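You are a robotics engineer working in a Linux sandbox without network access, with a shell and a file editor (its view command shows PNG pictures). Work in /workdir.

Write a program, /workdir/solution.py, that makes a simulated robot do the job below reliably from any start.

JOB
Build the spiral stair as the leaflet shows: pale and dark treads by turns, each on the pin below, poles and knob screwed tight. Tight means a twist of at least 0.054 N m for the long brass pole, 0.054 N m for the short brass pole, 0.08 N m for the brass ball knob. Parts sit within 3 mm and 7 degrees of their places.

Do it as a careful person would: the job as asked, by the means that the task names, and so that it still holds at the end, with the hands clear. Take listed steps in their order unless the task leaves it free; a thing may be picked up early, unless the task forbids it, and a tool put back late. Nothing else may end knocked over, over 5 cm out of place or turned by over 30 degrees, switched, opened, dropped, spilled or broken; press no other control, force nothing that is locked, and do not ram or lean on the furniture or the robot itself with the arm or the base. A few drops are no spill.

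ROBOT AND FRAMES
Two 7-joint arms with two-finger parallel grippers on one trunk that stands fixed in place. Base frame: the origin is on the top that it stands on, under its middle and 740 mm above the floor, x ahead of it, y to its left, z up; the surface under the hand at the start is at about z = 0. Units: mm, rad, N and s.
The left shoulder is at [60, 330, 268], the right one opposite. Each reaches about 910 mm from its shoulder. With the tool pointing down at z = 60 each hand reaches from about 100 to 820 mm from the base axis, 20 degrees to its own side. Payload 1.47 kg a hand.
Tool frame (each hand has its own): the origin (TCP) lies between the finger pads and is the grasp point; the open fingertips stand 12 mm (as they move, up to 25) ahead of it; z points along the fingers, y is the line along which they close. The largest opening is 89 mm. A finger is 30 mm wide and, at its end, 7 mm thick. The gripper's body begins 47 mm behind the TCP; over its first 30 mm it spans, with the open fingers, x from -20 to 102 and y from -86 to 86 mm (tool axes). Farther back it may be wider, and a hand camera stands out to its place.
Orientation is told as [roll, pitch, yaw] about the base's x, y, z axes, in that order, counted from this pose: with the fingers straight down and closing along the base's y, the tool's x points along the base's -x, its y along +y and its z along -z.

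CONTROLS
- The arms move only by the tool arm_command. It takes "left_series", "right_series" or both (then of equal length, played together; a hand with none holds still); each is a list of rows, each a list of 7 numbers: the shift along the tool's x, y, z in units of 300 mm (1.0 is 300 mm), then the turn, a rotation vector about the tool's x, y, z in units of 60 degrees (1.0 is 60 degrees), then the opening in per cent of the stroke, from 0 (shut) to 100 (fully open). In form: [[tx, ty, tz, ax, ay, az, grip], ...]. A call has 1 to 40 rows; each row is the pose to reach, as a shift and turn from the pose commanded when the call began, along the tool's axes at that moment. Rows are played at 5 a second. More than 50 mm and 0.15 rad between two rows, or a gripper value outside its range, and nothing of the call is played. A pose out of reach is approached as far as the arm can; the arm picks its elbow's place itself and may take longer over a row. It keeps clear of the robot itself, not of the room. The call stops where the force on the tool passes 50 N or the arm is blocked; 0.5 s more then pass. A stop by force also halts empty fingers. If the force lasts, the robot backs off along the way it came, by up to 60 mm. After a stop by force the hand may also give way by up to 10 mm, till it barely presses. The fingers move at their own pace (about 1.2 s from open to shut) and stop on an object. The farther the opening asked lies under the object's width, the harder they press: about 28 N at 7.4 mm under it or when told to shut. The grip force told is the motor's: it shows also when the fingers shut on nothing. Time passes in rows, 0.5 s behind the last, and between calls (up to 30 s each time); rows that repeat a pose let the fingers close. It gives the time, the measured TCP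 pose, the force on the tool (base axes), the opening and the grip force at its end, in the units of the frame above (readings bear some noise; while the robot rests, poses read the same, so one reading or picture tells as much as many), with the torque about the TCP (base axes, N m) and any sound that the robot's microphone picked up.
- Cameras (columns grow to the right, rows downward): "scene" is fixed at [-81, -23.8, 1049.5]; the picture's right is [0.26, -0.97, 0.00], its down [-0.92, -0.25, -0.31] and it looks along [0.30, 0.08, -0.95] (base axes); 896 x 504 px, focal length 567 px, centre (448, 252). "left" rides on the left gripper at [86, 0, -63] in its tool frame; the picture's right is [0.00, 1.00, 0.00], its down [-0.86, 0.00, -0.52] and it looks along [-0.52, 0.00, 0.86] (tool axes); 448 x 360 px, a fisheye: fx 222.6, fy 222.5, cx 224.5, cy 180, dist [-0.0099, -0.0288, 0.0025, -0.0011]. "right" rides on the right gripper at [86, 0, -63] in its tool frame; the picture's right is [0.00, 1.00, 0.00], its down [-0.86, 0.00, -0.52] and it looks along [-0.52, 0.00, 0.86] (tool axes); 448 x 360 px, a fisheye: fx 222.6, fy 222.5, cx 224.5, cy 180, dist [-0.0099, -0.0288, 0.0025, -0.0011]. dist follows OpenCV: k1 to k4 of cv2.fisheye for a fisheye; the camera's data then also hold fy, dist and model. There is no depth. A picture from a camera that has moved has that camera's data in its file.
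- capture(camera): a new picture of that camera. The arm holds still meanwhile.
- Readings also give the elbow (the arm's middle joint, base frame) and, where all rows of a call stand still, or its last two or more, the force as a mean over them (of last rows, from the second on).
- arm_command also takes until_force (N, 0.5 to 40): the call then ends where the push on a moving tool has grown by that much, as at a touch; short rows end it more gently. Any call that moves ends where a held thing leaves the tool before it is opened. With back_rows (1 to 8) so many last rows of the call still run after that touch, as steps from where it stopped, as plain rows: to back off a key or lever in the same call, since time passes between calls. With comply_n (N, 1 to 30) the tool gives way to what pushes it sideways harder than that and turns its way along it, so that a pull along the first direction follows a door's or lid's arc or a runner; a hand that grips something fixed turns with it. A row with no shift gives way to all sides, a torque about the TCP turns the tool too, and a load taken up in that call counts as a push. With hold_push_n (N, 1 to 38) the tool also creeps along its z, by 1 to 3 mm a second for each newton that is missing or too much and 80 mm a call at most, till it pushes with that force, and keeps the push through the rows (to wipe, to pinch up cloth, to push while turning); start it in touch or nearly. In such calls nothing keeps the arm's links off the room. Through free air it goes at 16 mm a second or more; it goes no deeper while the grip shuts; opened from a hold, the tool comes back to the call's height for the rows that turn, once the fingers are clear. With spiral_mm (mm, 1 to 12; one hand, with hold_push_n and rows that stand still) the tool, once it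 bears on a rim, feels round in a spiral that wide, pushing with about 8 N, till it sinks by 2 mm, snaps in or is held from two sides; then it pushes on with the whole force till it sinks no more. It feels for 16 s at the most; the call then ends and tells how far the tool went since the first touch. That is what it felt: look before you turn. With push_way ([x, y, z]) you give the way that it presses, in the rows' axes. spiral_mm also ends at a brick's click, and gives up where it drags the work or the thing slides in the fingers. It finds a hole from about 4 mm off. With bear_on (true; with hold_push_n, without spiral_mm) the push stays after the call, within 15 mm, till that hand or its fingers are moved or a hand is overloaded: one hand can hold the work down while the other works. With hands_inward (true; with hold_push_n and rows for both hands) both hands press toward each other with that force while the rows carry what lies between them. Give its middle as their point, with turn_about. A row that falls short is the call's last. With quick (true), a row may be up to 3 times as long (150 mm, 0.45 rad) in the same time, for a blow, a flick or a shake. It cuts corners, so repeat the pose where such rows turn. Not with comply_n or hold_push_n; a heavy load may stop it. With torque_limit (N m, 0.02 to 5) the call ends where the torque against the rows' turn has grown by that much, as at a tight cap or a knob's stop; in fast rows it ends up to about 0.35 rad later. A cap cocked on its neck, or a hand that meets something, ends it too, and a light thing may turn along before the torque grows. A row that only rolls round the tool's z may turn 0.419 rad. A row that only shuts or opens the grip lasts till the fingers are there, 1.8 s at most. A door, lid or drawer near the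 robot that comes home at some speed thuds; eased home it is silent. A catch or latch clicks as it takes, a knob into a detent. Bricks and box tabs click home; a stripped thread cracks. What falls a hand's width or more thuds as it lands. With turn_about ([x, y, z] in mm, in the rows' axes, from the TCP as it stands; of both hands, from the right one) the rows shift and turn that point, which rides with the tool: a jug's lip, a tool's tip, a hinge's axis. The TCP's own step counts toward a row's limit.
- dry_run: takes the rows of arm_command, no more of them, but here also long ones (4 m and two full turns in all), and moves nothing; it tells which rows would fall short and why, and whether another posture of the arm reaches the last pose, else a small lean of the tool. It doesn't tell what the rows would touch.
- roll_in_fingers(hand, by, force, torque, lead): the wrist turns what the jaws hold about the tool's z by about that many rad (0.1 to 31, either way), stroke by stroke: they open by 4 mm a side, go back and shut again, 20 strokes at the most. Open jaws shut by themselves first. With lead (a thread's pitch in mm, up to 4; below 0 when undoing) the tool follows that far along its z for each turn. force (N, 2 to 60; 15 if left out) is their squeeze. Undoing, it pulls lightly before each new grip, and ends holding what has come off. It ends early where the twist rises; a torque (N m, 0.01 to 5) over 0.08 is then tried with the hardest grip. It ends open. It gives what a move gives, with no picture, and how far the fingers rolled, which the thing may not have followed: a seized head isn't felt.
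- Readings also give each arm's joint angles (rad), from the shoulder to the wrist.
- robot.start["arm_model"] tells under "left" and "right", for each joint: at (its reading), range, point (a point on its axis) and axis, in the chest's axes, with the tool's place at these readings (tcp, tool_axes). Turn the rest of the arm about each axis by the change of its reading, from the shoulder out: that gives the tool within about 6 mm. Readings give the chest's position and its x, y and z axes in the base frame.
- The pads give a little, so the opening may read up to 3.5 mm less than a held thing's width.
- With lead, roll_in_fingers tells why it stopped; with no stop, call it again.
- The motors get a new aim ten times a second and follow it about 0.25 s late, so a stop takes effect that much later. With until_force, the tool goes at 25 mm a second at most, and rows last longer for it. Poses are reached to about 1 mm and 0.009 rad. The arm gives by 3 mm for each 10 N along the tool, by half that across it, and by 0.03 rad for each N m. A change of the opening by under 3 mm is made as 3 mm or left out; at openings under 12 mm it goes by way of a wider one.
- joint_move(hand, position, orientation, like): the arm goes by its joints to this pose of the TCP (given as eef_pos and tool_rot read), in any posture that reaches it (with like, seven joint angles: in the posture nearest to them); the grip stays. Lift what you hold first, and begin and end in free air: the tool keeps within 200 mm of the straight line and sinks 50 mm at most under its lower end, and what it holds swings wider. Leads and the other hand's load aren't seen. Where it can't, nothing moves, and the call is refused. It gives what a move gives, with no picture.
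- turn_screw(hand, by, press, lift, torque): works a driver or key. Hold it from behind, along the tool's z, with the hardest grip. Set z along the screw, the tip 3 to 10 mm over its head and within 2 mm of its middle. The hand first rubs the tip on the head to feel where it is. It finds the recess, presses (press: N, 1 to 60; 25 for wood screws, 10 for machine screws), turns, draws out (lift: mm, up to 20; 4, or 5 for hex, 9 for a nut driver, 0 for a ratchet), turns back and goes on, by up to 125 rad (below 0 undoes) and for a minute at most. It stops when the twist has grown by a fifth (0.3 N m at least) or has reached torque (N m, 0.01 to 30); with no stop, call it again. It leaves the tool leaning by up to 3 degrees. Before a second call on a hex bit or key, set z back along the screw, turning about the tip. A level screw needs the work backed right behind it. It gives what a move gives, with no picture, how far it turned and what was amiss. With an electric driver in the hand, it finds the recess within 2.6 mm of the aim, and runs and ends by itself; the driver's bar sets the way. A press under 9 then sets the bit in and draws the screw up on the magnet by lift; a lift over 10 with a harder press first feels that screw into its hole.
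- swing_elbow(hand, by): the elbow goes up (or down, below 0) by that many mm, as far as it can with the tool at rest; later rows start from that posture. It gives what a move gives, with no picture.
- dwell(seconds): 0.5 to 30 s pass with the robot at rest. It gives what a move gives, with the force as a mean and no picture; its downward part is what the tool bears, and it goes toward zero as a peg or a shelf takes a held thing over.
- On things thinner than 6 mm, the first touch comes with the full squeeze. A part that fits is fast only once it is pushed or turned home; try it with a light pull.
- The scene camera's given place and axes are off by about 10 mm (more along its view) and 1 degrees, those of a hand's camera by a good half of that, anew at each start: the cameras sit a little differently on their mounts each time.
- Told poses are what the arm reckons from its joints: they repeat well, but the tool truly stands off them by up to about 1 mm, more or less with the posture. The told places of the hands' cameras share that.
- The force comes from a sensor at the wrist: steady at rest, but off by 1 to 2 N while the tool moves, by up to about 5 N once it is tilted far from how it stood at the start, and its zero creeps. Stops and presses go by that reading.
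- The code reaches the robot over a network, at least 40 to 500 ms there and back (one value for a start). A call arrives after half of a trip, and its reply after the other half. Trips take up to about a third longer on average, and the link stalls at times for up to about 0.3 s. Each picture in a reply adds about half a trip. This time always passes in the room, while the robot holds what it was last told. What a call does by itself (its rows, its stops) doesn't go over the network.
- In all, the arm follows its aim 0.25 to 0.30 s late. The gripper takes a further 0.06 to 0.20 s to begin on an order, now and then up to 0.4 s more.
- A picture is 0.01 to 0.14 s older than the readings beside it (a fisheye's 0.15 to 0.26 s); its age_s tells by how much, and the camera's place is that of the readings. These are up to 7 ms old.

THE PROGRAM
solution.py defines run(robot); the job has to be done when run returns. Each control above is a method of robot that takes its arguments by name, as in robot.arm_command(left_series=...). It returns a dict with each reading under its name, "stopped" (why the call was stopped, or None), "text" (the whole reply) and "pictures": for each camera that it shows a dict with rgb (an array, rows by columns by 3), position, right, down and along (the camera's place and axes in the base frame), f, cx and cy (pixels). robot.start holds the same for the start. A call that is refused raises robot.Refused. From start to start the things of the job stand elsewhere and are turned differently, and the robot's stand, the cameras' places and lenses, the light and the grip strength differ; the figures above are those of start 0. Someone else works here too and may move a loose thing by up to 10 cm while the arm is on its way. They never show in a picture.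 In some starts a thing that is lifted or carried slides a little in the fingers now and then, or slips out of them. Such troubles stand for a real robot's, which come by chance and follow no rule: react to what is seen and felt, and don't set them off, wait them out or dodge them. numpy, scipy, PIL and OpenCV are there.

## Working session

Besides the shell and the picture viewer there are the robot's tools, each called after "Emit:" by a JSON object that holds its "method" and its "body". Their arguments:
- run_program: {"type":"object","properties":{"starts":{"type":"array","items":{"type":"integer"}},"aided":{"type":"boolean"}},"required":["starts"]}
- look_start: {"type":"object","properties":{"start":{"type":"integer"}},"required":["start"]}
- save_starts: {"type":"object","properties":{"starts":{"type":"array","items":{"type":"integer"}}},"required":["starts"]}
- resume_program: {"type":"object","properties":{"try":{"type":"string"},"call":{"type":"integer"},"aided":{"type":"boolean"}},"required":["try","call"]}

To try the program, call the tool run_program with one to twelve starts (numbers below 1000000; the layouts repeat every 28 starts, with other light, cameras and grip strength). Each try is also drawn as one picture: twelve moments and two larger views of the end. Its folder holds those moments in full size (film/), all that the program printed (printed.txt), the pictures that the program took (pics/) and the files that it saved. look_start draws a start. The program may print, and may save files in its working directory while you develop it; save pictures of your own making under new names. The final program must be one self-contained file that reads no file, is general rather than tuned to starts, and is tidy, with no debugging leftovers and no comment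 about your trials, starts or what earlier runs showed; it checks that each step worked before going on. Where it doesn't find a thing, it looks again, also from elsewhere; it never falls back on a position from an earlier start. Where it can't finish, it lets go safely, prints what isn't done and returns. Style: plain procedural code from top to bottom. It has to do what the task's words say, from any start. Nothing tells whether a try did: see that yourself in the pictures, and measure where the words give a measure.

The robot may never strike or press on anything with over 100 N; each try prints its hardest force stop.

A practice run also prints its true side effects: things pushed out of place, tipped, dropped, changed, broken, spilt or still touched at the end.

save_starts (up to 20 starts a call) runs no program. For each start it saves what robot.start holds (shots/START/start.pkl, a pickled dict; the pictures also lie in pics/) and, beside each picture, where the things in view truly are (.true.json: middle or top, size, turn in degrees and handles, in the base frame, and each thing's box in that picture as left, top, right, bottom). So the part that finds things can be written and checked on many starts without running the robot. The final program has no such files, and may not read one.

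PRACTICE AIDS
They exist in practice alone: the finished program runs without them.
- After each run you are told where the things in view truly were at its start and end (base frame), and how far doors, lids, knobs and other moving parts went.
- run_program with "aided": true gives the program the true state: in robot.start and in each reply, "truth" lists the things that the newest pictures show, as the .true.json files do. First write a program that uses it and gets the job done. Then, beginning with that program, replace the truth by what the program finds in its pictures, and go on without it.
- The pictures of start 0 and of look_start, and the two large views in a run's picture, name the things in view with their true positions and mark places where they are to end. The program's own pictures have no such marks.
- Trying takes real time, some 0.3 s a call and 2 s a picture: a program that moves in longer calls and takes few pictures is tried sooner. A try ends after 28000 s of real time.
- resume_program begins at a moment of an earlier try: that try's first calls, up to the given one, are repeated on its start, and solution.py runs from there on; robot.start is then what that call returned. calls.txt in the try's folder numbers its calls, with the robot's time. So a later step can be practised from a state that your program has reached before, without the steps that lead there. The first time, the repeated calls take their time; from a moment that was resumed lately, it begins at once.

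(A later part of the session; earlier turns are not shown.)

```bash
cd /workdir; cat src/d_job.py | tail -n +401
```

```text
def check_hold(job, arm):
    if arm.width < 1.2:
        raise Trouble(f"the {release(job, arm).kind} is no longer in the fingers")


def height_over(arm, tool):
    return arm.pose[0][2] - tool[0][2]


def rise(job, arm, by):
    move(job, arm, shifted(arm.aim, by * UP), 20)


def see_again(job, part, view):
    """Measure a part from close by, just before it is taken."""
    blockers = outlines(other for other in things(job) if other is not part)
    if part.kind == "knob":
        ball_middle = outward(part.pose, BALL_MIDDLE * UP)
        seen = best_fit([view], "knob", [part.pose], (8, 8, 0.1, 0.002, 0.002, 0.3), blockers)
        other = knob_at([view], ball_middle, blockers)
        seen = other if other.quality > seen.quality + 0.05 else seen
        if seen.pose[1][:, 2] @ part.pose[1][:, 2] < 0.9:
            raise Trouble("it lies another way than it seemed")
    else:
        guesses = [shifted(part.pose, [dx, dy, 0]) for dx, dy in ((0, 0), (3, 0), (-3, 0), (0, 3), (0, -3))]
        freedom = (8, 8, 1, 0.03, 0.03, 0.1) if part.kind in WEDGE else (8, 8, 0.3, 0.002, 0.002, 0.1 if lean(part.pose[1]) > 0.3 else 1e-4)
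        seen = best_fit([view], part.kind, guesses, freedom, blockers)
    if seen.quality < (0.35 if part.kind in POLE_BODY or has_fallen(part) else 0.42):
        raise Trouble("it is no longer where it was")
    part.pose = seen.pose


def pick_up(job, arm, part, grip):
    park(job, partner(job, arm))
    arm.grip, lift = OPENING, hover(job, part.pose)
    travel(job, arm, shifted(drawn_back(chain(part.pose, grip.pose), grip), lift * UP))
    see_again(job, part, look(job, arm))
    tool = chain(part.pose, grip.pose)
    near = drawn_back(tool, grip)
    move(job, arm, shifted(near, (lift - 5) * UP))
    if (feel(job, arm, shifted(near, 8 * UP), 6) or grip.back and feel(job, arm, near, 5, 2.0) or feel(job, arm, tool, 5, 1.5)):
        if norm(arm.pose[0] - tool[0]) > 4:
            raise Trouble("something is in the fingers' way")
        rise(job, arm, 1.5)
    set_grip(job, arm, 0)
    if abs(arm.width - grip.width) > max(0.22 * grip.width, 1.6):
        set_grip(job, arm, OPENING)
        raise Trouble("the fingers did not close on it as they should")
    arm.held, arm.in_hand, arm.holding = part, chain(invert(arm.pose), part.pose), grip
    arm.in_hand[0][1] = invert(grip.pose)[0][1]   # the fingers have centred it
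    if on_pole(job, part.pose) and feel(job, arm, shifted(arm.aim, (lift - 10) * UP), 15):
        raise Trouble("it does not come off the pole")
    rise(job, arm, 10 if on_pole(job, part.pose) else lift)
    check_hold(job, arm)


def see_load(job, arm, view):
    """Measure how the held part sits in the fingers, where it may have slid. Returns whether it was made out."""
    check_hold(job, arm)
    kind = arm.held.kind
    if kind == "knob":   # its ball hides the rest
        return True

    def slid(x, z, pitch, twist):
        R, pinch = turn([0, pitch, 0]) @ turn(twist * arm.in_hand[1][:, 2]), np.array([0, 0, 20])
        return chain(view.tool, chain((pinch - R @ pinch + [x, 0, z], R), arm.in_hand))

    slides, pitches = (0, 3, 6, 9, -4), (0, 0.04, -0.04, 0.1, -0.1, 0.2, -0.2, 0.35, -0.35)
    guesses = [slid(0, z, 0, 0) for z in slides] + [slid(0, 0, pitch, 0) for pitch in pitches[1:]]
    if kind in WEDGE:
        guesses += likeliest([view], kind, [slid(*how) for how in product((-3, 0, 3, 6), slides, pitches, np.arange(-18, 19, 3) * DEG)], 3)
    freedom = (3, 3, 3, 0.1, 0.1, 0.1) if kind in WEDGE else (1, 1, 1, 0.01, 0.01, 0.01)
    seen, other = best_fit([view], kind, guesses[:1], freedom), best_fit([view], kind, guesses[1:], freedom)
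    seen = other if other.quality > seen.quality + 0.04 else seen
    if seen.quality > 0.35:
        arm.in_hand = chain(invert(view.tool), seen.pose)
    return seen.quality > 0.35


def let_go(job, arm, by):
    release(job, arm)
    set_grip(job, arm, OPENING)
    if arm.holding.back:
        move(job, arm, drawn_back(arm.aim, arm.holding), 3)
    rise(job, arm, by)


def put_down(job, arm, pose):
    travel(job, arm, shifted(chain(pose, invert(arm.in_hand)), HOVER * UP))
    see_load(job, arm, look(job, arm))
    tool = chain(pose, invert(arm.in_hand))
    move(job, arm, shifted(tool, (HOVER - 5) * UP))
    if not feel(job, arm, shifted(tool, 6 * UP), 6):
        feel(job, arm, shifted(tool, -6 * UP), 4, 1.0)
    if height_over(arm, tool) > 8:
        raise Trouble("something lies where it was to be put down")
    part = arm.held
    let_go(job, arm, HOVER)
    part.pose = shifted(part.pose, (pose[0][2] - part.pose[0][2]) * UP)


def put_aside(job, arm):
    """Put the held part down wherever there is room for it."""
    part = arm.held
    grip = Record(**{**vars(arm.holding), "pose": invert(arm.in_hand)})
    hold = Record(arm=arm, grip=grip, over=shifted(arm.aim, 20 * UP), clouds=clouds_for(job, arm, part))
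    way = first_that_fits(job, part, [hold], resting_places(job, part))
    put_down(job, arm, way.goal if way else part.pose)


# ---------------------------------------------------------------- building

PROBES = [(0, 0)] + [polar(size, a) for size, count in ((1.0, 6), (1.9, 12)) for a in np.arange(count) * 360 / count]
SIDEWAYS_STIFFNESS = 2.5   # N per mm
SINKS = {"tread": 7, "landing": 7, "long pole": 4.5, "short pole": 4.5, "knob": 2}   # at least, once it is past the rim
PINS = {"plinth": np.array([*polar(57.2, 120), 32]), "tread": np.array([*polar(57.2, 30), 20])}
TIGHT = {"long pole": 0.085, "short pole": 0.085, "knob": 0.12}   # N m, half as much again as is asked
THREAD = {"long pole": 6 * np.pi, "short pole": 6 * np.pi, "knob": 12 * np.pi}   # the turn that runs it down


def line_up(job, arm, step, seat):
    """Hold the part beside the stair's top, and measure both in one picture. Returns the tool's pose with the
    part seated."""
    travel(job, arm, beside_stair(job, step.kind, seat, chain(seat, invert(arm.in_hand))))
    view = look(job, arm)
    if not see_load(job, arm, view):
        raise Trouble("it cannot be made out in the fingers")
    load = chain(view.tool, arm.in_hand)
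    blockers = [(step.kind, load)]
    pose = fit([view], stair(job), job.built[0].pose, LEVEL, blockers=blockers)
    if quality([view], stair(job), pose, blockers) < 0.3:
        raise Trouble("the stair is no longer where it was")
    set_stair(job, pose)
    top = [part for part in job.built if part.kind not in WEDGE][-1]
    blockers += outlines(part for part in job.built if part is not top)
    axis = fit([view], alone(top.kind.replace("plinth", "boss")), top.pose, (2, 2, 0.01, 1e-4, 1e-4, 1e-4), (3, 2, 1.5), blockers)
    R = seats(job, step)[0][1] if step.kind in WEDGE else upright(load[1][:, 2]) @ load[1]
    return chain((np.array([*axis[0][:2], seat[0][2]]), R), invert(arm.in_hand))


def enter(job, arm, tool, rim):
    """Lower the part past a rim that lies this high over its seat, trying round about if it catches there.
    Returns the tool's pose with the part seated."""
    if feel(job, arm, shifted(tool, (rim + 3) * UP), 6, 2.5):
        raise Trouble("it does not go over the stud")
    probes, heights, level, sinks = list(PROBES), {}, rim + 1, SINKS[arm.held.kind]
    while probes:
        probe = probes.pop(0)
        aim = shifted(tool, [*probe, 0])
        move(job, arm, shifted(aim, (level + 2) * UP), 10)
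        unloaded = arm.force
        feel(job, arm, shifted(aim, (rim - 8) * UP), 4, 0.5)
        check_hold(job, arm)
        heights[probe] = height_over(arm, aim)
        if heights[probe] < level - sinks:
            return shifted(aim, (arm.force - unloaded) * [1, 1, 0] / SIDEWAYS_STIFFNESS)
        rise(job, arm, level + 2 - heights[probe])
        level, deepest = np.clip(heights[probe], level, rim + 3), min(heights, key=heights.get)
        if heights[deepest] < level - sinks:   # the rim lies higher than was thought: it had gone past it there
            probes.insert(0, deepest)
    raise Trouble("it does not go on")


def turn_to_pin(job, arm):
    """Take a close look at the held step and the one below. Returns the turn that brings its hole over the pin."""
    view = look(job, arm)
    see_load(job, arm, view)
    load, below = chain(view.tool, arm.in_hand), [part for part in job.built if part.kind in PINS][-1]
    guesses = [(below.pose[0], spin(a * DEG) @ below.pose[1]) for a in (0, 2, -2, 4, -4)]
    blockers = [(arm.held.kind, load)] + outlines(part for part in job.built if part is not below)
    seen = best_fit([view], below.kind, guesses, (1, 1, 1, 0.02, 0.02, 0.06), blockers)
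    x, y, _ = inward(load, outward(seen.pose if seen.quality > 0.35 else below.pose, PINS[below.kind]))
    return np.arctan2(y, x)


def thread_on(job, arm, tool):
    """Slide a step down the pole and on to the pin below."""
    poles = np.vstack([spheres_at(part.kind, chain(invert(tool), part.pose)) for part in job.built if part.kind in POLE_BODY])
    if box_gap(hand_boxes(40), poles) < -1:
        raise Trouble("it has slid so that the hand would meet the pole")
    tool = enter(job, arm, tool, tip_height(job) - STUD - chain(tool, arm.in_hand)[0][2])
    hub = chain(tool, arm.in_hand)[0]
    if feel(job, arm, shifted(tool, 8 * UP), 9) and height_over(arm, tool) > 10:
        raise Trouble("it sticks on the pole")
    miss = turn_to_pin(job, arm)
    for _ in range(4):
        tool = chain((hub, spin(np.clip(miss, -6 * DEG, 6 * DEG))), shifted(tool, -hub))
        move(job, arm, shifted(tool, 7 * UP), 5)
        feel(job, arm, shifted(tool, -3 * UP), 5, 1.0)
        miss = turn_to_pin(job, arm)
        if abs(miss) < 1.3 * DEG and height_over(arm, tool) < 2.2:
            return
        rise(job, arm, 6)
    raise Trouble("it does not go down on its pin")


def roll(job, arm, **how):
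    reply = take_readings(job, job.robot.roll_in_fingers(hand=arm.name, force=20, **how))
    arm.aim, arm.grip = arm.pose, arm.width / 0.89
    return abs(reply["fingers rolled"]), reply["stopped"] or ""


def screw_on(job, arm, tool):
    """Set a pole or the knob on the stud below, run it down and tighten it."""
    enter(job, arm, tool, STUD)
    total, stopped = 0.0, ""
    while not stopped and total < THREAD[arm.held.kind] + 20:
        rolled, stopped = roll(job, arm, by=31, torque=TIGHT[arm.held.kind], lead=1.0)
        total += max(rolled, 1)
    if "torque asked" not in stopped or total < 0.7 * THREAD[arm.held.kind]:
        roll(job, arm, by=-min(total + 6, 31), lead=-1.0)
        set_grip(job, arm, 0)
        raise Trouble("the thread does not take")


def lift_clear(job, arm):
    """Raise a hand, over the pole's tip if it is at the stair."""
    at_stair = job.built and norm(arm.aim[0][:2] - job.built[0].pose[0][:2]) < 60
    feel(job, arm, shifted(arm.aim, max(tip_height(job) + 60 - arm.aim[0][2] if at_stair else 0, 25) * UP), 15, 5)


def mount(job, arm, step, seat):
    for last in (False, True):
        try:
            tool = line_up(job, arm, step, seat)
            clear = height_over(arm, tool)
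            move(job, arm, shifted(tool, clear * UP))
            (thread_on if step.kind in WEDGE else screw_on)(job, arm, tool)
            break
        except Trouble as trouble:
            if last or arm.held is None:
                raise
            print(f"{step.name}: {trouble}; lining it up again")
            lift_clear(job, arm)
    part = arm.held
    let_go(job, arm, clear + (15 if step.kind in WEDGE else 45))
    place = chain(step.place, (np.zeros(3), DROOP if step.kind in WEDGE else np.eye(3)))
    done = Record(kind=step.kind, place=place, pose=chain(job.built[0].pose, place))
    if step.kind in WEDGE:
        check_seated(job, done, look(job, arm))
    job.loose = [other for other in job.loose if other is not part]
    job.built.append(done)


def check_seated(job, part, view):
    seen = best_fit([view], part.kind, [part.pose], (2, 2, 2, 0.05, 0.05, 0.1), outlines(job.built))
    if seen.quality < 0.3 or not at_pose(seen.pose, part.pose, 6, 6 * DEG):
        raise Trouble("it does not sit as it should")


def back_off(job):
    """After a mishap: lift the hands clear and put down what they still hold."""
    for arm in job.arms.values():
        if not arm.parked:
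            if arm.held is None and arm.grip < OPENING:
                set_grip(job, arm, OPENING)
            lift_clear(job, arm)
        if arm.held:
            check_hold(job, arm)
            put_aside(job, arm)


def try_step(job, step):
    """One try at a step. Returns whether the part is on; if not, job.last is the part that was handled."""
    job.last = None
    job.last, moves = choose(job, step)
    for way in moves:
        try:
            pick_up(job, way.arm, job.last, way.grip)
        except Trouble:
            job.failed.append((way.arm, chain(job.last.pose, way.grip.pose)))
            raise
        if way.on_stair:
            mount(job, way.arm, step, way.goal)
        else:
            put_down(job, way.arm, way.goal)
    return moves[-1].on_stair


def do_step(job, step):
    for tries in range(12):
        try:
            if tries:
                back_off(job)
                survey(job, job.last)
            if try_step(job, step):
                return
        except (Trouble, job.robot.Refused) as trouble:
            print(f"{step.name}: {trouble}")
    raise Trouble(f"too many tries at the {step.name} went wrong")


def clear_hands(job):
    for arm in sorted(job.arms.values(), key=lambda arm: arm.parked):
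        try:
            if arm.held:
                feel(job, arm, shifted(arm.aim, -arm.aim[0][2] * UP), 5)
                let_go(job, arm, HOVER)
            park(job, arm)
        except (Trouble, job.robot.Refused) as trouble:
            print(f"the {arm.name} hand is not clear: {trouble}")


def leaflet():
    """The steps in their order, each with its place in the plinth's axes."""
    def entry(name, kind, height, angle=0.0, pale=False):
        return Record(name=name, kind=kind, pale=pale, place=((BOSS_TOP + height) * UP, spin(angle)))

    treads = [entry(f"tread {k + 1}", "tread", k * RISE, FIRST_PIN + k * 30 * DEG, k % 2 == 0) for k in range(11)]
    return ([entry("long pole", "long pole", 0)] + treads[:7] + [entry("short pole", "short pole", POLE_BODY["long pole"])] + treads[7:]
            + [entry("landing", "landing", 11 * RISE, FIRST_PIN + 330 * DEG), entry("knob", "knob", sum(POLE_BODY.values()))])


def new_job(robot):
    job = Record(robot=robot, arms={name: make_arm(robot.start, name) for name in HANDS}, bench=bench_round(320, 0),
                 built=[], loose=[], fixtures=[], failed=[], last=None, steps=leaflet())
    take_readings(job, robot.start)
    for arm in job.arms.values():
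        arm.aim = arm.pose
    return job


def run(robot):
    job = new_job(robot)
    try:
        if not take_stock(job, find_bench(job)):
            survey(job)
        while job.steps:
            do_step(job, job.steps[0])
            print(job.steps.pop(0).name, "is on")
    except (Trouble, robot.Refused) as trouble:
        print(f"Stopping: {trouble}. Not done: {', '.join(step.name for step in job.steps)}.")
    clear_hands(job)
```

```bash
cd /workdir; cat src/b_vision.py
```

```text
# ---------------------------------------------------------------- pictures

COLOUR_MIX = np.array([[0.3, 0.4, 0.2], [1.5, -1.5, 0], [0.5, 0.5, -1]], np.float32)


def edge_field(colour, floor=1.5):
    """Each pixel's edge direction, as the cosine and sine of its double; strong and weak edges count alike."""
    gx, gy = (cv2.Sobel(colour, cv2.CV_32F, dx, 1 - dx, scale=1 / 8) for dx in (1, 0))
    xx, yy, xy = (gx * gx).sum(2), (gy * gy).sum(2), (gx * gy).sum(2)
    return np.dstack([xx - yy, 2 * xy]) / (cv2.GaussianBlur(xx + yy, (0, 0), 1.0) + (xx + yy) + 2 * floor ** 2)[..., None] * 2


def make_view(picture, arm):
    """A hand camera's picture with all that is needed to lay outlines over it."""
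    rgb = np.asarray(picture["rgb"], np.float32)
    u, _, vt = np.linalg.svd(np.array([picture["right"], picture["down"], picture["along"]], float).T)
    even = cv2.GaussianBlur(16 * np.sqrt(rgb + 4) @ COLOUR_MIX.T, (0, 0), 0.6)
    field = edge_field(even, 2.5)
    view = Record(arm=arm, tool=arm.pose, width=arm.width, rgb=rgb, colour=rgb @ COLOUR_MIX.T, even=even, field=field,
                  soft_field=cv2.GaussianBlur(field, (0, 0), 1.3), told=(np.array(picture["position"], float), u @ vt),
                  focus=np.array([picture["f"], picture.get("fy", picture["f"])]), lens=np.array(picture["dist"]),
                  centre=np.array([picture["cx"], picture["cy"]]))
    mount_view(view)
    view.brass = np.log((rgb[..., 1] + 6) / (rgb[..., 2] + 6))
    view.brass -= np.median(view.brass[view.open > 0])
    return view


def mount_view(view):
    """Set where the camera was, and which of its pixels show something other than the hand."""
    view.eye, view.axes = chain(view.told, (view.arm.mount[:3], turn(view.arm.mount[3:])))
    view.open = np.zeros(view.rgb.shape[:2], np.uint8)
    cv2.circle(view.open, tuple(int(c) for c in view.centre), 219, 1, -1)
    view.open[:3] = view.open[305:] = 0
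    for box in hand_boxes(view.width)[:8]:
        uv = project(view, outward(view.tool, hand_corners(box[None] + [-1, 1, -1, 1, 0, 1])))
        cv2.fillConvexPoly(view.open, cv2.convexHull(np.round(uv).astype(np.int32)), 0)


def project(view, points):
    X = (points - view.eye) @ view.axes
    r = np.maximum(np.hypot(X[..., 0], X[..., 1]), 1e-9)
    angle = np.arctan2(r, X[..., 2])
    a2, k = np.minimum(angle, 1.35) ** 2, view.lens
    return X[..., :2] * (angle * (1 + a2 * (k[0] + a2 * (k[1] + a2 * (k[2] + a2 * k[3])))) / r)[..., None] * view.focus + view.centre


def sample(image, uv, how=cv2.INTER_LINEAR):
    """An image's values at a table of pixel positions."""
    uv = uv.astype(np.float32)
    return cv2.remap(image, uv[..., 0], uv[..., 1], how)


def in_sight(view, uv):
    return sample(view.open, uv.reshape(-1, uv.shape[-2], 2), cv2.INTER_NEAREST).reshape(uv.shape[:-1]) > 0


# ---------------------------------------------------------------- outlines

def outline(solids, eye, spacing):
    """Points and directions along a shape's edges and silhouettes, as seen from the eye."""
    points, ways = [], []

    def line(a, b):
        a, b = np.array(a, float), np.array(b, float)
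        count = int(norm(b - a) / spacing) + 1
        points.append(a + (np.arange(count)[:, None] + 0.5) / count * (b - a))
        ways.append(np.tile((b - a) / norm(b - a), (count, 1)))

    def ring(middle, r, u, v):
        angles = np.linspace(0, 2 * np.pi, int(2 * np.pi * r / spacing) + 3, endpoint=False)[:, None]
        points.append(middle + r * (np.cos(angles) * u + np.sin(angles) * v))
        ways.append(np.cos(angles) * v - np.sin(angles) * u)

    for s in solids:
        if s.form == "prism":
            for a, b in zip(s.corners, np.roll(s.corners, -1, 0)):
                line([*a, s.z0], [*b, s.z0])
                line([*a, s.z1], [*b, s.z1])
        elif s.form == "ball":
            sight = (eye - s.middle) / norm(eye - s.middle)
            u = np.cross(sight, [0.02, 0.01, 1])
            sine = s.r / norm(eye - s.middle)
            ring(s.middle + sight * s.r * sine, s.r * np.sqrt(1 - sine ** 2), u / norm(u), np.cross(sight, u) / norm(u))
        else:
            for z in s.rims:
                ring(np.array([*s.xy, z]), s.r, *np.eye(3)[:2])
            toward = eye[:2] - s.xy
            if s.form == "rod" and norm(toward) > s.r:
                for angle in np.arctan2(toward[1], toward[0]) + np.array([-1, 1]) * np.arccos(s.r / norm(toward)):
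                    xy = s.xy + polar(s.r, angle / DEG)
                    line([*xy, s.z0], [*xy, s.z1])
    return np.vstack(points), np.vstack(ways)


def hidden(solids, points, eye, grow):
    """Which points a shape, grown by that much, hides from the eye."""
    sight, out = eye - points, np.zeros(len(points), bool)
    climb = np.where(abs(sight[:, 2]) < 1e-9, 1e-9, sight[:, 2])
    for s in solids:
        if s.form == "ball":
            t = np.clip(((s.middle - points) * sight).sum(1) / (sight * sight).sum(1), 0, 1)
            out |= norm(points + t[:, None] * sight - s.middle) < s.r + grow
        elif s.form != "rim":
            ta, tb = (s.z0 - grow - points[:, 2]) / climb, (s.z1 + grow - points[:, 2]) / climb
            first, last = np.maximum(np.minimum(ta, tb), 0), np.minimum(np.maximum(ta, tb), 1)
            if s.form == "rod":
                offset, way = points[:, :2] - s.xy, sight[:, :2]
                t = np.clip(-(offset * way).sum(1) / np.maximum((way * way).sum(1), 1e-9), first, np.maximum(first, last))
                out |= (first < last) & (norm(offset + t[:, None] * way) < s.r + grow)
            else:
                sides = np.roll(s.corners, -1, 0) - s.corners
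                normals = sides[:, ::-1] * [1, -1] / norm(sides)[:, None]
                rate = sight[:, :2] @ normals.T
                rate[abs(rate) < 1e-9] = 1e-9
                t = ((normals * s.corners).sum(1) + grow - points[:, :2] @ normals.T) / rate
                out |= np.maximum(first, np.where(rate < 0, t, 0).max(1)) < np.minimum(last, np.where(rate > 0, t, 1).min(1))
    return out


def seen_edges(view, group, pose, blockers=()):
    """The visible edge points of a group of (kind, pose within the group), with their pixels and normals."""
    members = [(kind, chain(pose, inner)) for kind, inner in group]
    points, ways = [], []
    for kind, where in members:
        eye = inward(where, view.eye)
        p, w = outline(SHAPES[kind], eye, max(norm(eye) / 110, 1.0))
        own = ~hidden(SHAPES[kind], p, eye, -0.12)
        p, w = outward(where, p[own]), w[own] @ where[1].T
        free = np.ones(len(p), bool)
        for other_kind, other in members + list(blockers):
            if other is not where:
                free &= ~hidden(SHAPES[other_kind], inward(other, p), inward(other, view.eye), 0.3)
        points.append(p[free])
        ways.append(w[free])
    points, ways = np.vstack(points), np.vstack(ways)
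    if not len(points):
        return points, points[:, :2], points[:, :2]
    uv = project(view, points)
    along = project(view, points + 0.1 * ways) - uv
    keep = in_sight(view, uv) & (norm(along) * norm(points - view.eye) > 0.03 * view.focus[0])
    return points[keep], uv[keep], along[keep, ::-1] * [1, -1] / norm(along[keep])[:, None]


def nearest_edges(view, uv, normals, reach):
    """How many pixels along each normal the picture's edge lies, and how much that counts."""
    steps = np.arange(-reach - 1, reach + 1.01, 0.5)
    lines = uv[:, None] + steps[:, None] * normals[:, None]
    aside = 0.8 * normals[:, None, ::-1] * [-1, 1]
    profile = sum(sample(view.colour, lines + k * aside, cv2.INTER_CUBIC) for k in (-1, 0, 1)) / 3
    slope = norm(profile[:, 2:] - profile[:, :-2])
    peaks = np.where((slope[:, 1:-1] >= slope[:, 2:]) & (slope[:, 1:-1] > slope[:, :-2]), slope[:, 1:-1], 0)
    best = (peaks * np.exp(-0.5 * (steps[2:-2] / (0.8 * reach)) ** 2)).argmax(1)
    before, top, after = (slope[np.arange(len(uv)), best + k] for k in range(3))
    offsets = steps[best + 2] + 0.25 * (before - after) / np.minimum(before - 2 * top + after, -1e-6)
    return np.where(peaks.max(1) > 0, offsets, 0), np.clip((np.where(peaks.max(1) > 0, top, 0) - 3) / 20, 0, 1)


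def pixel_rates(view, points, normals):
    """How far each point's picture moves along its normal for a mm along x, y and z."""
    uv = project(view, points)
    return np.stack([((project(view, points + 0.1 * e) - uv) * normals).sum(1) / 0.1 for e in np.eye(3)], 1)


def agreement(field, uv, normals):
    """How well the picture's edges at these pixels run the way the outline does, from -1 to 1."""
    values = sample(field, uv.reshape(-1, uv.shape[-2], 2)).reshape(uv.shape)
    return values[..., 0] * (normals[..., 0] ** 2 - normals[..., 1] ** 2) + values[..., 1] * 2 * normals[..., 0] * normals[..., 1]


def lowest(kind, R):
    """How far over its origin a part's lowest point lies when it is turned like this."""
    return (outline(SHAPES[kind], 1e4 * R[0], 2.0)[0] @ R[2]).min()


def alone(kind):
    return [(kind, (np.zeros(3), np.eye(3)))]


def quality(views, group, pose, blockers=()):
    """The share of an outline that the pictures bear out."""
    total, count = 0.0, 20
    for view in views:
        _, uv, normals = seen_edges(view, group, pose, blockers)
        if len(uv):
            total, count = total + agreement(view.field, uv, normals).sum(), count + len(uv)
    return total / count


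def fit(views, group, pose, freedom, reaches=(5, 3, 2, 1.5), blockers=(), expected=None):
    """Shift and turn an outline onto the pictures' edges. Freedom is how far from the expected pose
    it may be along and about x, y and z."""
    expected = expected or pose
    pull = np.diag(0.5 / np.array(freedom, float) ** 2)
    for reach in reaches:
        rows, offsets, weights = [np.zeros((0, 6))], [[]], [[]]
        for view in views:
            points, uv, normals = seen_edges(view, group, pose, blockers)
            if len(points):
                rates = pixel_rates(view, points, normals)
                offset, weight = nearest_edges(view, uv, normals, reach)
                rows.append(np.c_[rates, np.cross(points - pose[0], rates)])
                offsets.append(offset)
                weights.append(weight)
        J, offsets, weights = np.vstack(rows), np.concatenate(offsets), np.concatenate(weights)
        back, change = np.r_[expected[0] - pose[0], turn_between(pose[1], expected[1])], np.zeros(6)
        for width in (2, 1, 0.5, 0.5):
            w = weights / (1 + ((offsets - J @ change) / max(width * reach / 3, 0.3)) ** 2)
            change = np.linalg.solve(J.T @ (J * w[:, None]) + pull, J.T @ (w * offsets) + pull @ back)
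        pose = pose[0] + change[:3], turn(change[3:]) @ pose[1]
    return pose


def likeliest(views, kind, poses, count):
    """The few of many poses whose outlines lie best on the pictures, none much like another."""
    places, turns = np.array([p for p, _ in poses]), np.array([R for _, R in poses])
    points, ways = FACES[kind]
    points, ways = places[:, None] + points @ turns.transpose(0, 2, 1), ways @ turns.transpose(0, 2, 1)
    scores = 0
    for view in views:
        uv = project(view, points)
        along = project(view, points + 0.1 * ways) - uv
        normals = along[..., ::-1] * [1, -1] / np.maximum(norm(along), 1e-9)[..., None]
        scores = scores + (agreement(view.soft_field, uv, normals) * in_sight(view, uv)).sum(1)
    chosen = []
    for _ in range(count):
        best = scores.argmax()
        chosen.append(poses[best])
        scores[norm(points - points[best]).max(1) < 5] = -np.inf
    return chosen


def upper_edges(solids):
    """The edges that show from above, with thin rods as lines: enough to compare many poses quickly."""
    eye = np.array([1.0, 1.0, 1e4])
    points, ways = outline([s for s in solids if s.form != "ball"], eye, 4.0)
    keep = ~hidden(solids, points, eye, -0.12) & (points[:, 2] > 1) & (ways[:, 2] < 0.5)
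    rods = [[*s.xy, z] for s in solids if s.form == "rod" and s.r < 2 for z in np.arange(s.z0 + 6, s.z1, 6)]
    return np.vstack([points[keep], *rods]), np.vstack([ways[keep], *[UP] * len(rods)])


FACES = {kind: upper_edges(SHAPES[kind]) for kind in ("plinth", "tread", "landing")}


# ---------------------------------------------------------------- finding the parts

GOOD = 0.52   # the quality at which an outline counts as found
CELL = 1.5    # of the plans that are searched for round and for brass things
FLOORS = np.array([0, MAT_TOP, MAT_TOP + SLAB_TOP])   # what things stand on: bench, mat, plinth
LEVEL = (50, 50, 0.3, 0.002, 0.002, 1)
LOOSE = (50, 50, 10, 0.2, 0.2, 1)
KNOB_LYING = turn([0, 81 * DEG, 0])


def ring_kernel(radii):
    y, x = np.mgrid[-11:12, -11:12] * CELL
    band = sum(np.exp(-0.5 * ((np.hypot(x, y) - r) / 1.1) ** 2) / r for r in radii)
    angle = 2 * np.arctan2(y, x)
    return [(band * wave(angle) / band.sum()).astype(np.float32) for wave in (np.cos, np.sin)]


def plan(views, area, z, radii=None):
    """Over an area (x0, x1, y0, y1) at a height: how well rings of these radii show, or else how brassy it is."""
    x, y = np.meshgrid(np.arange(area[0], area[1], CELL), np.arange(area[2], area[3], CELL))
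    cells = np.dstack([x, y, np.full_like(x, z)])
    total, weights = np.zeros(x.shape), np.full(x.shape, 0.3)
    for view in views:
        uv = project(view, cells)
        slant = norm(cells[..., :2] - view.eye[:2]) / (view.eye[2] - z)
        weight = cv2.erode(in_sight(view, uv).astype(np.uint8), np.ones((9, 9))) * np.clip(1.5 - slant, 0, 1) ** 2
        if radii:
            field = edge_field(sample(view.even, uv), 2.5)
            value = sum(cv2.filter2D(field[..., i], -1, kernel) for i, kernel in enumerate(ring_kernel(radii)))
        else:
            value = cv2.erode(cv2.GaussianBlur(sample(view.brass, uv), (0, 0), 1), np.ones((3, 3)))
        total, weights = total + weight * value, weights + weight
    return total / weights


def peaks(values, area, count):
    """The places of a plan's highest peaks."""
    values = values.astype(np.float32)
    rows, columns = np.nonzero(values == cv2.dilate(values, np.ones((15, 15))))
    order = np.argsort(-values[rows, columns])[:count]
    return np.c_[area[0] + columns[order] * CELL, area[2] + rows[order] * CELL]


def best_views(views, point, count=3):
    """The views that show a point and its surroundings best."""
    around = point + np.array([[0, 0, 0], [0, 0, 0], [35, 0, 0], [-35, 0, 0], [0, 35, 0], [0, -35, 0]])
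    merits = [in_sight(v, project(v, around)).mean() ** 2 * (v.eye - point)[2] / norm(v.eye - point) ** 2 for v in views]
    return [views[i] for i in np.argsort(merits)[::-1][:count] if merits[i] > 0.25 * max(merits)]


def best_fit(views, kind, guesses, freedom, blockers=()):
    """The part that comes of the best of several guesses."""
    poses = [fit(views, alone(kind), guess, freedom, blockers=blockers) for guess in guesses]
    marks = [quality(views, alone(kind), pose, blockers) for pose in poses]
    return Record(kind=kind, pose=poses[int(np.argmax(marks))], quality=max(marks))


def outlines(parts):
    return [(part.kind, part.pose) for part in parts]


def middle_of(part):
    return outward(part.pose, SPHERES[part.kind][:, :3].mean(0))


def apart(parts):
    """These parts, without those that lie where an earlier one does."""
    return [part for i, part in enumerate(parts) if all(norm(middle_of(part) - middle_of(other)) > 10 for other in parts[:i])]


def find_stair(views, area, group):
    """The plinth with what has been built on it: its pose and its quality."""
    top = MAT_TOP + BOSS_TOP + RISE * sum(kind in WEDGE for kind, _ in group)
    found = [(None, 0.0)]
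    for xy in peaks(plan(views, area, top, [12]) + plan(views, area, top), area, 6):
        near = best_views(views, np.array([*xy, 30]), 1)
        guesses = [(np.array([*xy, MAT_TOP]), spin(a)) for a in np.arange(0, 360, 2) * DEG]
        for guess in likeliest(near, "plinth", guesses, 5) if near else ():
            pose = fit(near, group, guess, (50, 50, 5, 0.02, 0.02, 1))
            found.append((pose, quality(near, group, pose)))
    return max(found, key=lambda entry: entry[1])


def finger_edges(view):
    """Points along the silhouettes of the wide open fingers, with their pixels and normals."""
    edges = np.array([[[-15, 44.75, -22], [-15, 44.75, 6]], [[-11, 44.4, 10], [11, 44.4, 10]],
                      [[15, 46, 10.2], [15, 50, 10.2]], [[15, 52, 7], [15, 52, -2]]])
    lines = [np.linspace(*edge * [1, side, 1], int(norm(edge[1] - edge[0])) + 2) for edge in edges for side in (1, -1)]
    points, ahead = (outward(view.tool, np.vstack([line[part] for line in lines])) for part in (slice(-1), slice(1, None)))
    uv = project(view, points)
    along = project(view, ahead) - uv
    return points, uv, along[:, ::-1] * [1, -1] / norm(along)[:, None]


def calibrate(views, plinth):
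    """Work out how a hand's camera really sits, from its fingers and from the plinth as seen from several sides.
    Returns the plinth's pose."""
    arm, sightings = views[0].arm, []
    for view in views:
        guesses = [shifted(plinth, [dx, dy, 0]) for dx in range(-20, 21, 2) for dy in range(-20, 21, 2)]
        seen = best_fit([view], "plinth", likeliest([view], "plinth", guesses, 2), (50, 50, 8, 0.02, 0.02, 0.05))
        points, uv, normals = seen_edges(view, alone("plinth"), seen.pose)
        if len(uv) > 150 and seen.quality > 0.45:
            offsets, weights = nearest_edges(view, uv, normals, 1.5)
            sightings.append((view, inward(seen.pose, points), uv + offsets[:, None] * normals, normals, weights))
    if len(sightings) < 2:
        raise Trouble(f"the {arm.name} camera does not make out the plinth")
    pose = np.array([*plinth[0][:2], MAT_TOP]), spin(heading(plinth[1]))
    pull = np.diag([0, 0, 0] + [0.1] * 3 + [3e4] * 3)
    for width, finger_reach in ((20, 0), (5, 0), (2, 0), (1, 0), (3, 7), (2, 5), (1, 3), (0.6, 2), (0.5, 2), (0.5, 2)):
        measured = []
        for view, own, targets, normals, weights in sightings:
            points = outward(pose, own)
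            measured.append((view, points, normals, ((targets - project(view, points)) * normals).sum(1), weights, 1))
        for view in views if finger_reach else ():
            points, uv, normals = finger_edges(view)
            measured.append((view, points, normals, *nearest_edges(view, uv, normals, finger_reach), 0))
        matrix, wish = pull, -pull @ np.r_[0, 0, 0, arm.mount]
        for view, points, normals, offsets, weights, on_plinth in measured:
            rates = pixel_rates(view, points, normals)
            J = np.c_[on_plinth * rates[:, :2], on_plinth * np.cross(points - pose[0], rates)[:, 2],
                      -rates @ view.axes, -np.cross(points - view.eye, rates) @ view.axes]
            w = weights / (1 + (offsets / width) ** 2)
            matrix, wish = matrix + J.T @ (J * w[:, None]), wish + J.T @ (w * offsets)
        change = np.linalg.solve(matrix, wish)
        pose, arm.mount = (pose[0] + [*change[:2], 0], spin(change[2]) @ pose[1]), arm.mount + change[3:]
        for view in views:
            mount_view(view)
    return pose


LEANS = [np.eye(3)] + [turn(np.array([*polar(size * DEG, way), 0])) for size in (9, 17) for way in range(0, 360, 60)]


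def step_at(views, top, kinds, blockers):
    """The tread or landing whose hub's top is about here."""
    near, found = best_views(views, top), []
    for kind in kinds if near else ():
        guesses = [(top - RISE * tip[:, 2], tip @ spin(a)) for a in np.arange(0, 360, 4) * DEG for tip in LEANS]
        found.append(best_fit(near, kind, likeliest(near, kind, guesses, 2), LOOSE, blockers))
    return max(found, key=lambda part: part.quality + 0.1 * (part.kind == "landing"), default=None)   # it has a tread's edges too


def brightness(views, part):
    """How light a step's plate is against the rest of the pictures."""
    spots = outward(part.pose, np.array([[*polar(r, a), 6] for r in (24, 32, 40, 48) for a in (2, 10, 18, 26)]))
    values = []
    for view in best_views(views, spots.mean(0)):
        uv = project(view, spots)
        seen = in_sight(view, uv)
        if seen.any():
            values.append(np.median(sample(view.rgb, uv[None])[0, seen, 1]) / np.median(view.rgb[view.open > 0, 1]))
    return np.median(values) if values else np.nan


def find_steps(views, area, built, count):
    """What looks like an upright tread or landing in an area, the likeliest first."""
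    layers = {z: plan(views, area, z, [6.4, 12]) for z in RISE + np.array([0, MAT_TOP / 2, MAT_TOP])}
    found = []
    for xy in peaks(np.max(list(layers.values()), 0), area, count):
        cell = int(round((xy[1] - area[2]) / CELL)), int(round((xy[0] - area[0]) / CELL))
        top = np.array([*xy, max(layers, key=lambda z: layers[z][cell])])
        if all(norm(xy - part.pose[0][:2]) > 20 for part in built + [part for part in found if part.quality > GOOD]):
            found += filter(None, [step_at(views, top, ("tread", "landing"), outlines(built))])
    return apart(sorted(found, key=lambda part: -part.quality))


def knob_at(views, spot, blockers=()):
    """The knob, standing or lying, that is about here."""
    floor = FLOORS[abs(FLOORS + 12 - spot[2]).argmin()]
    turns = [np.eye(3)] + [spin(a) @ KNOB_LYING for a in np.arange(0, 360, 20) * DEG]
    guesses = [(np.array([*(spot - along * R[:, 2])[:2], floor - lowest("knob", R)]), R) for R in turns for along in (12, BALL_MIDDLE)]
    return best_fit(views, "knob", guesses, (8, 8, 0.1, 0.002, 0.002, 0.3), blockers)


def find_knob(views, area, known, blockers):
    found = []
    for z in FLOORS[:2] + 12:
        for xy in peaks(plan(views, area, z) + plan(views, area, z, [12]), area, 5):
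            spot = np.array([*xy, z])
            near = best_views(views, spot)
            if near and all(sphere_gap(spheres_at(part.kind, part.pose), np.array([[*spot, 0]])) > 3 for part in known):
                found.append(knob_at(near, spot, blockers))
    return max(found, key=lambda part: part.quality, default=None)


def is_brass(views, pole):
    """Whether there is brass all along a supposed pole, which looks duller the more it is seen end on."""
    axis = outward(pole.pose, np.linspace(25, POLE_BODY[pole.kind] - 5, 10)[:, None] * UP)
    total = np.zeros(len(axis))
    for view in best_views(views, axis[5], 4):
        uv = project(view, axis)
        least = 0.25 + 0.4 * norm(np.cross(axis - view.eye, pole.pose[1][:, 2])) / norm(axis - view.eye)
        total += in_sight(view, uv) * (sample(cv2.dilate(cv2.blur(view.brass, (3, 3)), np.ones((3, 3))), uv[None])[0] - least)
    return (total > 0).mean() > 0.85


def find_pole(views, area, kind, built, poles):
    """A pole that stands upright on the mat or on the plinth, other than these."""
    found = []
    for xy in peaks(np.min([plan(views, area, z) for z in (45, 65, 85)], 0), area, 10):
        near = best_views(views, np.array([*xy, 80]), 4)
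        floor = MAT_TOP + SLAB_TOP * (abs(inward(built[0].pose, np.array([*xy, MAT_TOP]))).max() < 80)
        if near and all(norm(xy - part.pose[0][:2]) > 30 for part in built + poles):
            guesses = [(np.array([*(xy + shift), floor]), np.eye(3)) for shift in ((0, 0), (4, 0), (-4, 0), (0, 4), (0, -4))]
            found.append(best_fit(near, kind, guesses, (8, 8, 0.3, 0.005, 0.005, 0.001), outlines(built + poles)))
    return max((pole for pole in found if pole.quality > 0.3 and is_brass(views, pole)), key=lambda pole: pole.quality, default=None)
```

```bash
cd /workdir; cat show.py; cat dev.py | head -80; cat t_debug.py; grep -n "kno.*pick_up\|pick_up.*l8[0-9]" runs/0{28,31}_start*/debug.txt | cut -c1-160
```

```text
"""show.py run n1 n2 ... : the logged views with what the program believed next"""
import sys; sys.path.insert(0,'/workdir')
from dev import *
S=lib(); from lib_ import *
def tt(e): return e['truth']['things'] if isinstance(e['truth'],dict) else (e['truth'] or [])
ims=[];lab=[]
for spec in sys.argv[1:]:
    r,ns=spec.split(':'); L=load_log(S,f'/workdir/runs/{r}/log.pkl')
    for n in ns.split(','):
        e=min(L,key=lambda e:abs(e['n']-int(n))); job=e['job']; arm=e['arm']; v=e['view']
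        items=[(alone(p.kind),p.pose) for p in job.loose if norm(p.pose[0][:2]-arm.pose[0][:2])<120 and p.kind!=arm.held]
        if arm.held: items=[(alone(arm.held),chain(arm.pose,arm.in_hand))]
        im=full(S,v,items,scale=3); im=im[150:750,372:972]; ims.append(np.ascontiguousarray(im)); lab.append(f"{r[-7:]} {e['n']} {e['where'][-2]}")
        print(r,e['n'],e['where'][-2],np.round(arm.pose[0]),[(t['name'][:9],t['centre'],t['yaw'],t['tilt']) for t in tt(e) if 'tilt' in t and norm(np.array(t['centre'][:2])-arm.pose[0][:2])<70][:3])
montage(ims,3,0.75 if len(ims)>2 else 1,labels=lab)
import sys,glob,pickle,time,types,numpy as np,cv2
sys.path.insert(0,'/workdir')
from mont import montage
def lib(parts=('a_shapes','b_vision','b2_fallen','c_motion','d_job')):
    src=''.join(open(f'/workdir/src/{p}.py').read() for p in parts); import os; d=f'/tmp/lib{os.getpid()}'; os.makedirs(d,exist_ok=True); open(d+'/lib_.py','w').write(src)
    sys.path.insert(0,d); import lib_; return lib_
def load_survey(S,f):
    D,T=pickle.load(open(f,'rb')); arms={h:S.Record(name=h,mount=np.zeros(6)) for h in S.HANDS}; V=[]
    for d in D:
        a=arms[d['hand']]; a.pose=d['tool']; a.width=d['width']; V.append(S.make_view(d['pic'],a))
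    return V,T,arms
def draw(S,view,items,scale=3,pad=14,size=None,gam=0.8,centre=None):
    """items: list of (group,pose[,blockers])"""
    U=[S.seen_edges(view,*it)[1] for it in items]; uv=np.vstack(U)
    if not len(uv): return np.zeros((10,10,3),np.uint8)
    lo=np.maximum(uv.min(0)-pad,0).astype(int); hi=np.minimum(uv.max(0)+pad,[448,360]).astype(int)
    im=(255*(view.rgb[lo[1]:hi[1],lo[0]:hi[0]]/255.)**gam).astype(np.uint8)
    if size: scale=size/max(im.shape[:2])
    im=cv2.resize(im,None,fx=scale,fy=scale,interpolation=cv2.INTER_CUBIC)
    for u,c in zip(U,[(255,0,255),(0,255,255),(0,255,0)]*20):
        for q in (u-lo+.5)*scale-.5: cv2.circle(im,tuple(np.round(q*4).astype(int)),3,c,-1,cv2.LINE_AA,2)
    return im[::-1,::-1]
def load_log(S,f):
    L=[e for e in pickle.load(open(f,'rb')) if 'pic' in e]
    for e in L:
        st=e['state']; R=S.Record
        job=R(built=[R(**p) for p in st['built']],loose=[R(**p) for p in st['loose']],fixtures=[R(**p) for p in st['fixtures']],bench=S.bench_round(*st['bench']),arms={h:R(**a) for h,a in st['arms'].items()})
        e['job']=job; e['arm']=job.arms[e['hand']]; e['view']=S.make_view(e['pic'],e['arm'])
    return L
def full(S,view,items=(),scale=2,gam=0.8):
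    im=(255*(view.rgb/255.)**gam).astype(np.uint8); im=cv2.resize(im,None,fx=scale,fy=scale,interpolation=cv2.INTER_CUBIC)
    for it,c in zip(items,[(255,0,255),(0,255,255),(0,255,0)]*20):
        for q in (S.seen_edges(view,*it)[1]+.5)*scale-.5: cv2.circle(im,tuple(np.round(q*4).astype(int)),2,c,-1,cv2.LINE_AA,2)
    return im[::-1,::-1]


# ======== development wrapper
import pickle as _pk, time as _tm, traceback as _tb, functools as _ft, copy as _cp
_print=print; _OUT=open('debug.txt','w')
def print(*a): _print(*a,file=_OUT,flush=True)
_LOG=[]; _J=[None]; _T={}
def _r(a,n=1): return np.round(np.array(a,float),n).tolist()
def _ps(p): return f"{_r(p[0])} y{heading(p[1])/DEG:.1f} l{lean(p[1])/DEG:.1f}"
def _state(job):
    f=lambda L:[dict(p.__dict__) for p in L]
    return dict(built=f(job.built),loose=f(job.loose),fixtures=f(job.fixtures),nsteps=len(job.steps),bench=job.bench.middle,
      arms={h:{k:(v if k!='held' else (v and v.kind)) for k,v in a.__dict__.items()} for h,a in job.arms.items()})
class _Rob:
    def __init__(s,r): s.r=r; s.n=0; s.start=r.start; s.Refused=r.Refused; s.last=r.start
    def __getattr__(s,k):
        def f(**kw):
            s.n+=1; rep=getattr(s.r,k)(**kw); s.last=rep
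            if k=='capture':
                pic=dict(rep['pictures'][kw['camera']]); pic['rgb']=np.array(pic['rgb'])
                _LOG.append(dict(n=s.n,hand=kw['camera'],pic=pic,truth=rep.get('truth'),state=_cp.deepcopy(_state(_J[0])),where=[x.name for x in _tb.extract_stack()[-6:-1]]))
            if (k=='roll_in_fingers' and rep.get('stopped')) or 'spiral_mm' in kw or (rep.get('stopped') and not ('until_force' in kw and 'as much as was asked' in rep['stopped'])) or 'out of reach' in rep.get('text',''):
                print('   ',s.n,k,[l[:230] for l in rep['text'].split('\n') if not l.startswith(('left_','right_','chest','left j','right j'))],rep.get('left_eef_pos'),rep.get('right_eef_pos'))
            snd=[l for l in rep.get('text','').split('\n') if 'sound' in l.lower() or 'heard' in l.lower()]
            if snd: print('    SOUND',s.n,k,snd)
            return rep
        return f
def _wrap(name,after):
    f=globals()[name]
    @_ft.wraps(f)
    def g(*a,**k):
        before=_cp.deepcopy(a[1].in_hand) if name=='see_load' else _tm.process_time()
        r=f(*a,**k); s=after(r,before,*a,**k)
        if s: print(f'  [{_J[0].robot.n}] {name}',s)
        return r
    globals()[name]=g
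_take=take_readings
def take_readings(job,reply):
    _J[0]=job; return _take(job,reply)
_Q=[]
_bf=best_fit
def best_fit(*a,**k):
    r=_bf(*a,**k); _Q.append(r.quality); _T['fit']=r; return r
_wrap('take_stock',lambda r,t,job,v,sp=(): f"{r} {len(v)}v {_tm.process_time()-t:.0f}s stair {_ps(job.built[0].pose)} "+' '.join(f"{p.kind[:3]}{p.quality:.2f}"+(('P' if p.pale else 'D') if p.kind=='tread' else '')+(f"/l{lean(p.pose[1])/DEG:.0f}" if lean(p.pose[1])>.4 else '') for p in job.loose))
_wrap('choose',lambda r,t,job,st: f"{st.name}: {_ps(r[0].pose)} {_tm.process_time()-t:.1f}s "+' > '.join(f"{m.arm.name} y{heading(m.grip.pose[1])/DEG:.0f} l{180-lean(m.grip.pose[1])/DEG:.0f} w{m.grip.width}"+('' if m.on_stair else ' to '+_ps(m.goal)) for m in r[1]))
_wrap('pick_up',lambda r,t,job,arm,part,grip: f"{_ps(part.pose)} q{_Q[-1]:.2f} w{arm.width}")
_wrap('see_load',lambda r,b,job,arm,view: f"q{_Q[-2]:.2f}/{_Q[-1]:.2f} d{_r(arm.in_hand[0]-b[0])} r{_r(turn_between(b[1],arm.in_hand[1])/DEG)} w{arm.width}")
_wrap('line_up',lambda r,t,job,arm,st,seat: f"stair {_ps(job.built[0].pose)} axis {_r(chain(r,arm.in_hand)[0])} tool {_ps(r)}")
_wrap('feel',lambda r,t,job,arm,pose,force,step=4: (f"{r} off {_r(arm.pose[0]-pose[0])} F{_r(arm.force)} w{arm.width}" if r or step<=1 else None))
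_wrap('check_seated',lambda r,t,job,part,view: f"q{_Q[-1]:.2f} d{_r(_T['fit'].pose[0]-part.pose[0])} r{_r(turn_between(part.pose[1],_T['fit'].pose[1])@part.pose[1]/DEG)}")
_wrap('turn_to_pin',lambda r,t,job,arm: f"{r/DEG:.2f} q{_Q[-1]:.2f} below y{heading(_T['fit'].pose[1])/DEG:.1f} z{arm.pose[0][2]:.1f}")
_wrap('find_fallen',lambda r,t,v,kind,spot,known: f"{kind} at {_r(spot,0)}: "+(f"{_ps(r.pose)} q{r.quality:.2f}" if r else 'none'))
_wrap('left_on_pole',lambda r,t,job,v,kind: f"{bool(r)} {_ps(_T['fit'].pose)} q{_Q[-1]:.2f}")
_ds=do_step
def do_step(job,step):
    _LOG.append(dict(n=job.robot.n,state=_cp.deepcopy(_state(job)),where=['step',step.name])); return _ds(job,step)
def _restore(rob,run_name,n):
    L=_pk.load(open(f'/workdir/runs/{run_name}/log.pkl','rb')); st=[e for e in L if e['n']<=n][-1]['state']; R=Record
    job=R(robot=rob,built=[R(**p) for p in st['built']],loose=[R(**p) for p in st['loose']],fixtures=[R(**p) for p in st['fixtures']],bench=bench_round(*st['bench']),arms={h:R(**a) for h,a in st['arms'].items()},steps=leaflet()[-st['nsteps']:],failed=[],last=None)
    for a in job.arms.values():
        if a.held: a.held=min((p for p in job.loose if p.kind==a.held),key=lambda p:0)
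    _J[0]=job; rob.n=n
    if 'left_eef_pos' in rob.start: take_readings(job,rob.start)
    return job
_run=run
def run(robot):
    t=_tm.time(); rob=_Rob(robot)
    try: _run(rob)
    except Exception: print(_tb.format_exc()[-900:])
    print('calls',rob.n,'real',round(_tm.time()-t),'robot',rob.last.get('time'))
    _pk.dump(_LOG,open('log.pkl','wb'))
    _OUT.close(); _print('END calls',rob.n,'real',round(_tm.time()-t),'left',len(_J[0].steps))
runs/028_start31/debug.txt:130:  [504] pick_up [326.3, 307.3, 19.0] y-118.9 l81.0 q0.56 w23.7
runs/028_start32/debug.txt:129:  [491] pick_up [268.2, 305.1, 19.0] y28.0 l81.0 q0.63 w23.2
runs/028_start34/debug.txt:137:  [648] pick_up [266.0, 338.7, 19.0] y55.0 l81.0 q0.65 w23.2
runs/028_start35/debug.txt:169:  [640] pick_up [282.7, 330.1, 19.0] y125.1 l81.0 q0.77 w23.1
runs/028_start35/debug.txt:172:  [660] pick_up [291.3, 234.6, 18.7] y-141.4 l80.9 q0.65 w23.7
runs/028_start37/debug.txt:138:  [554] pick_up [283.3, 259.9, 19.0] y170.7 l81.0 q0.74 w23.1
runs/028_start37/debug.txt:141:  [571] pick_up [277.0, 175.1, 19.1] y52.2 l81.1 q0.63 w23.1
runs/028_start38/debug.txt:135:  [570] pick_up [304.9, 369.8, 19.0] y68.7 l81.0 q0.67 w23.2
runs/028_start38/debug.txt:138:  [588] pick_up [276.4, 273.1, 19.2] y0.4 l80.9 q0.60 w23.2
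runs/028_start40/debug.txt:168:  [729] pick_up [332.4, 264.7, 19.0] y-69.9 l81.0 q0.70 w31.5
runs/028_start40/debug.txt:171:  [746] pick_up [278.4, 182.6, 19.1] y-0.8 l81.0 q0.62 w23.2
runs/028_start41/debug.txt:134:  [599] pick_up [212.2, 330.7, 19.0] y94.1 l81.0 q0.73 w23.5
runs/028_start41/debug.txt:137:  [617] pick_up [227.5, 221.0, 18.9] y44.2 l81.0 q0.64 w23.1
runs/028_start46/debug.txt:266:  [1220] pick_up [332.7, 410.2, 19.0] y153.5 l81.0 q0.69 w23.2
runs/028_start46/debug.txt:269:  [1239] pick_up [271.7, 273.7, 19.0] y38.3 l80.8 q0.66 w23.2
runs/028_start47/debug.txt:188:  [765] pick_up [330.3, 393.7, 19.0] y62.1 l81.0 q0.65 w23.8
runs/028_start47/debug.txt:191:  [783] pick_up [268.1, 284.9, 18.8] y38.0 l80.9 q0.67 w23.0
runs/031_start42/debug.txt:193:  [729] pick_up [327.6, 321.7, 19.0] y-62.0 l81.0 q0.44 w23.0
runs/031_start44/debug.txt:199:  [678] pick_up [254.6, 291.2, 19.0] y39.8 l81.0 q0.73 w23.2
runs/031_start44/debug.txt:202:  [696] pick_up [270.3, 188.9, 19.0] y1.0 l80.9 q0.63 w23.2
runs/031_start47/debug.txt:188:  [572] pick_up [330.8, 393.5, 19.0] y62.7 l81.0 q0.65 w23.8
runs/031_start47/debug.txt:191:  [590] pick_up [268.9, 286.0, 19.0] y37.6 l81.0 q0.65 w23.0
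runs/031_start48/debug.txt:183:  [602] pick_up [318.4, 363.4, 19.0] y81.1 l81.0 q0.63 w23.2
runs/031_start49/debug.txt:185:  [677] pick_up [271.6, 267.6, 19.0] y-164.8 l81.0 q0.75 w23.6
runs/031_start49/debug.txt:188:  [697] pick_up [274.8, 172.4, 19.0] y51.5 l81.0 q0.63 w23.6
runs/031_start50/debug.txt:195:  [669] pick_up [258.7, 252.8, 19.0] y-34.5 l81.0 q0.67 w23.1
runs/031_start51/debug.txt:192:  [591] pick_up [307.9, 301.7, 19.0] y116.0 l81.0 q0.58 w23.1
runs/031_start51/debug.txt:195:  [610] pick_up [269.0, 193.8, 19.0] y-0.3 l80.9 q0.62 w23.1
runs/031_start52/debug.txt:173:  [525] pick_up [269.4, 362.3, 19.0] y-0.3 l81.0 q0.62 w23.1
runs/031_start54/debug.txt:190:  [592] pick_up [307.6, 335.5, 19.0] y9.0 l81.0 q0.64 w23.1
```

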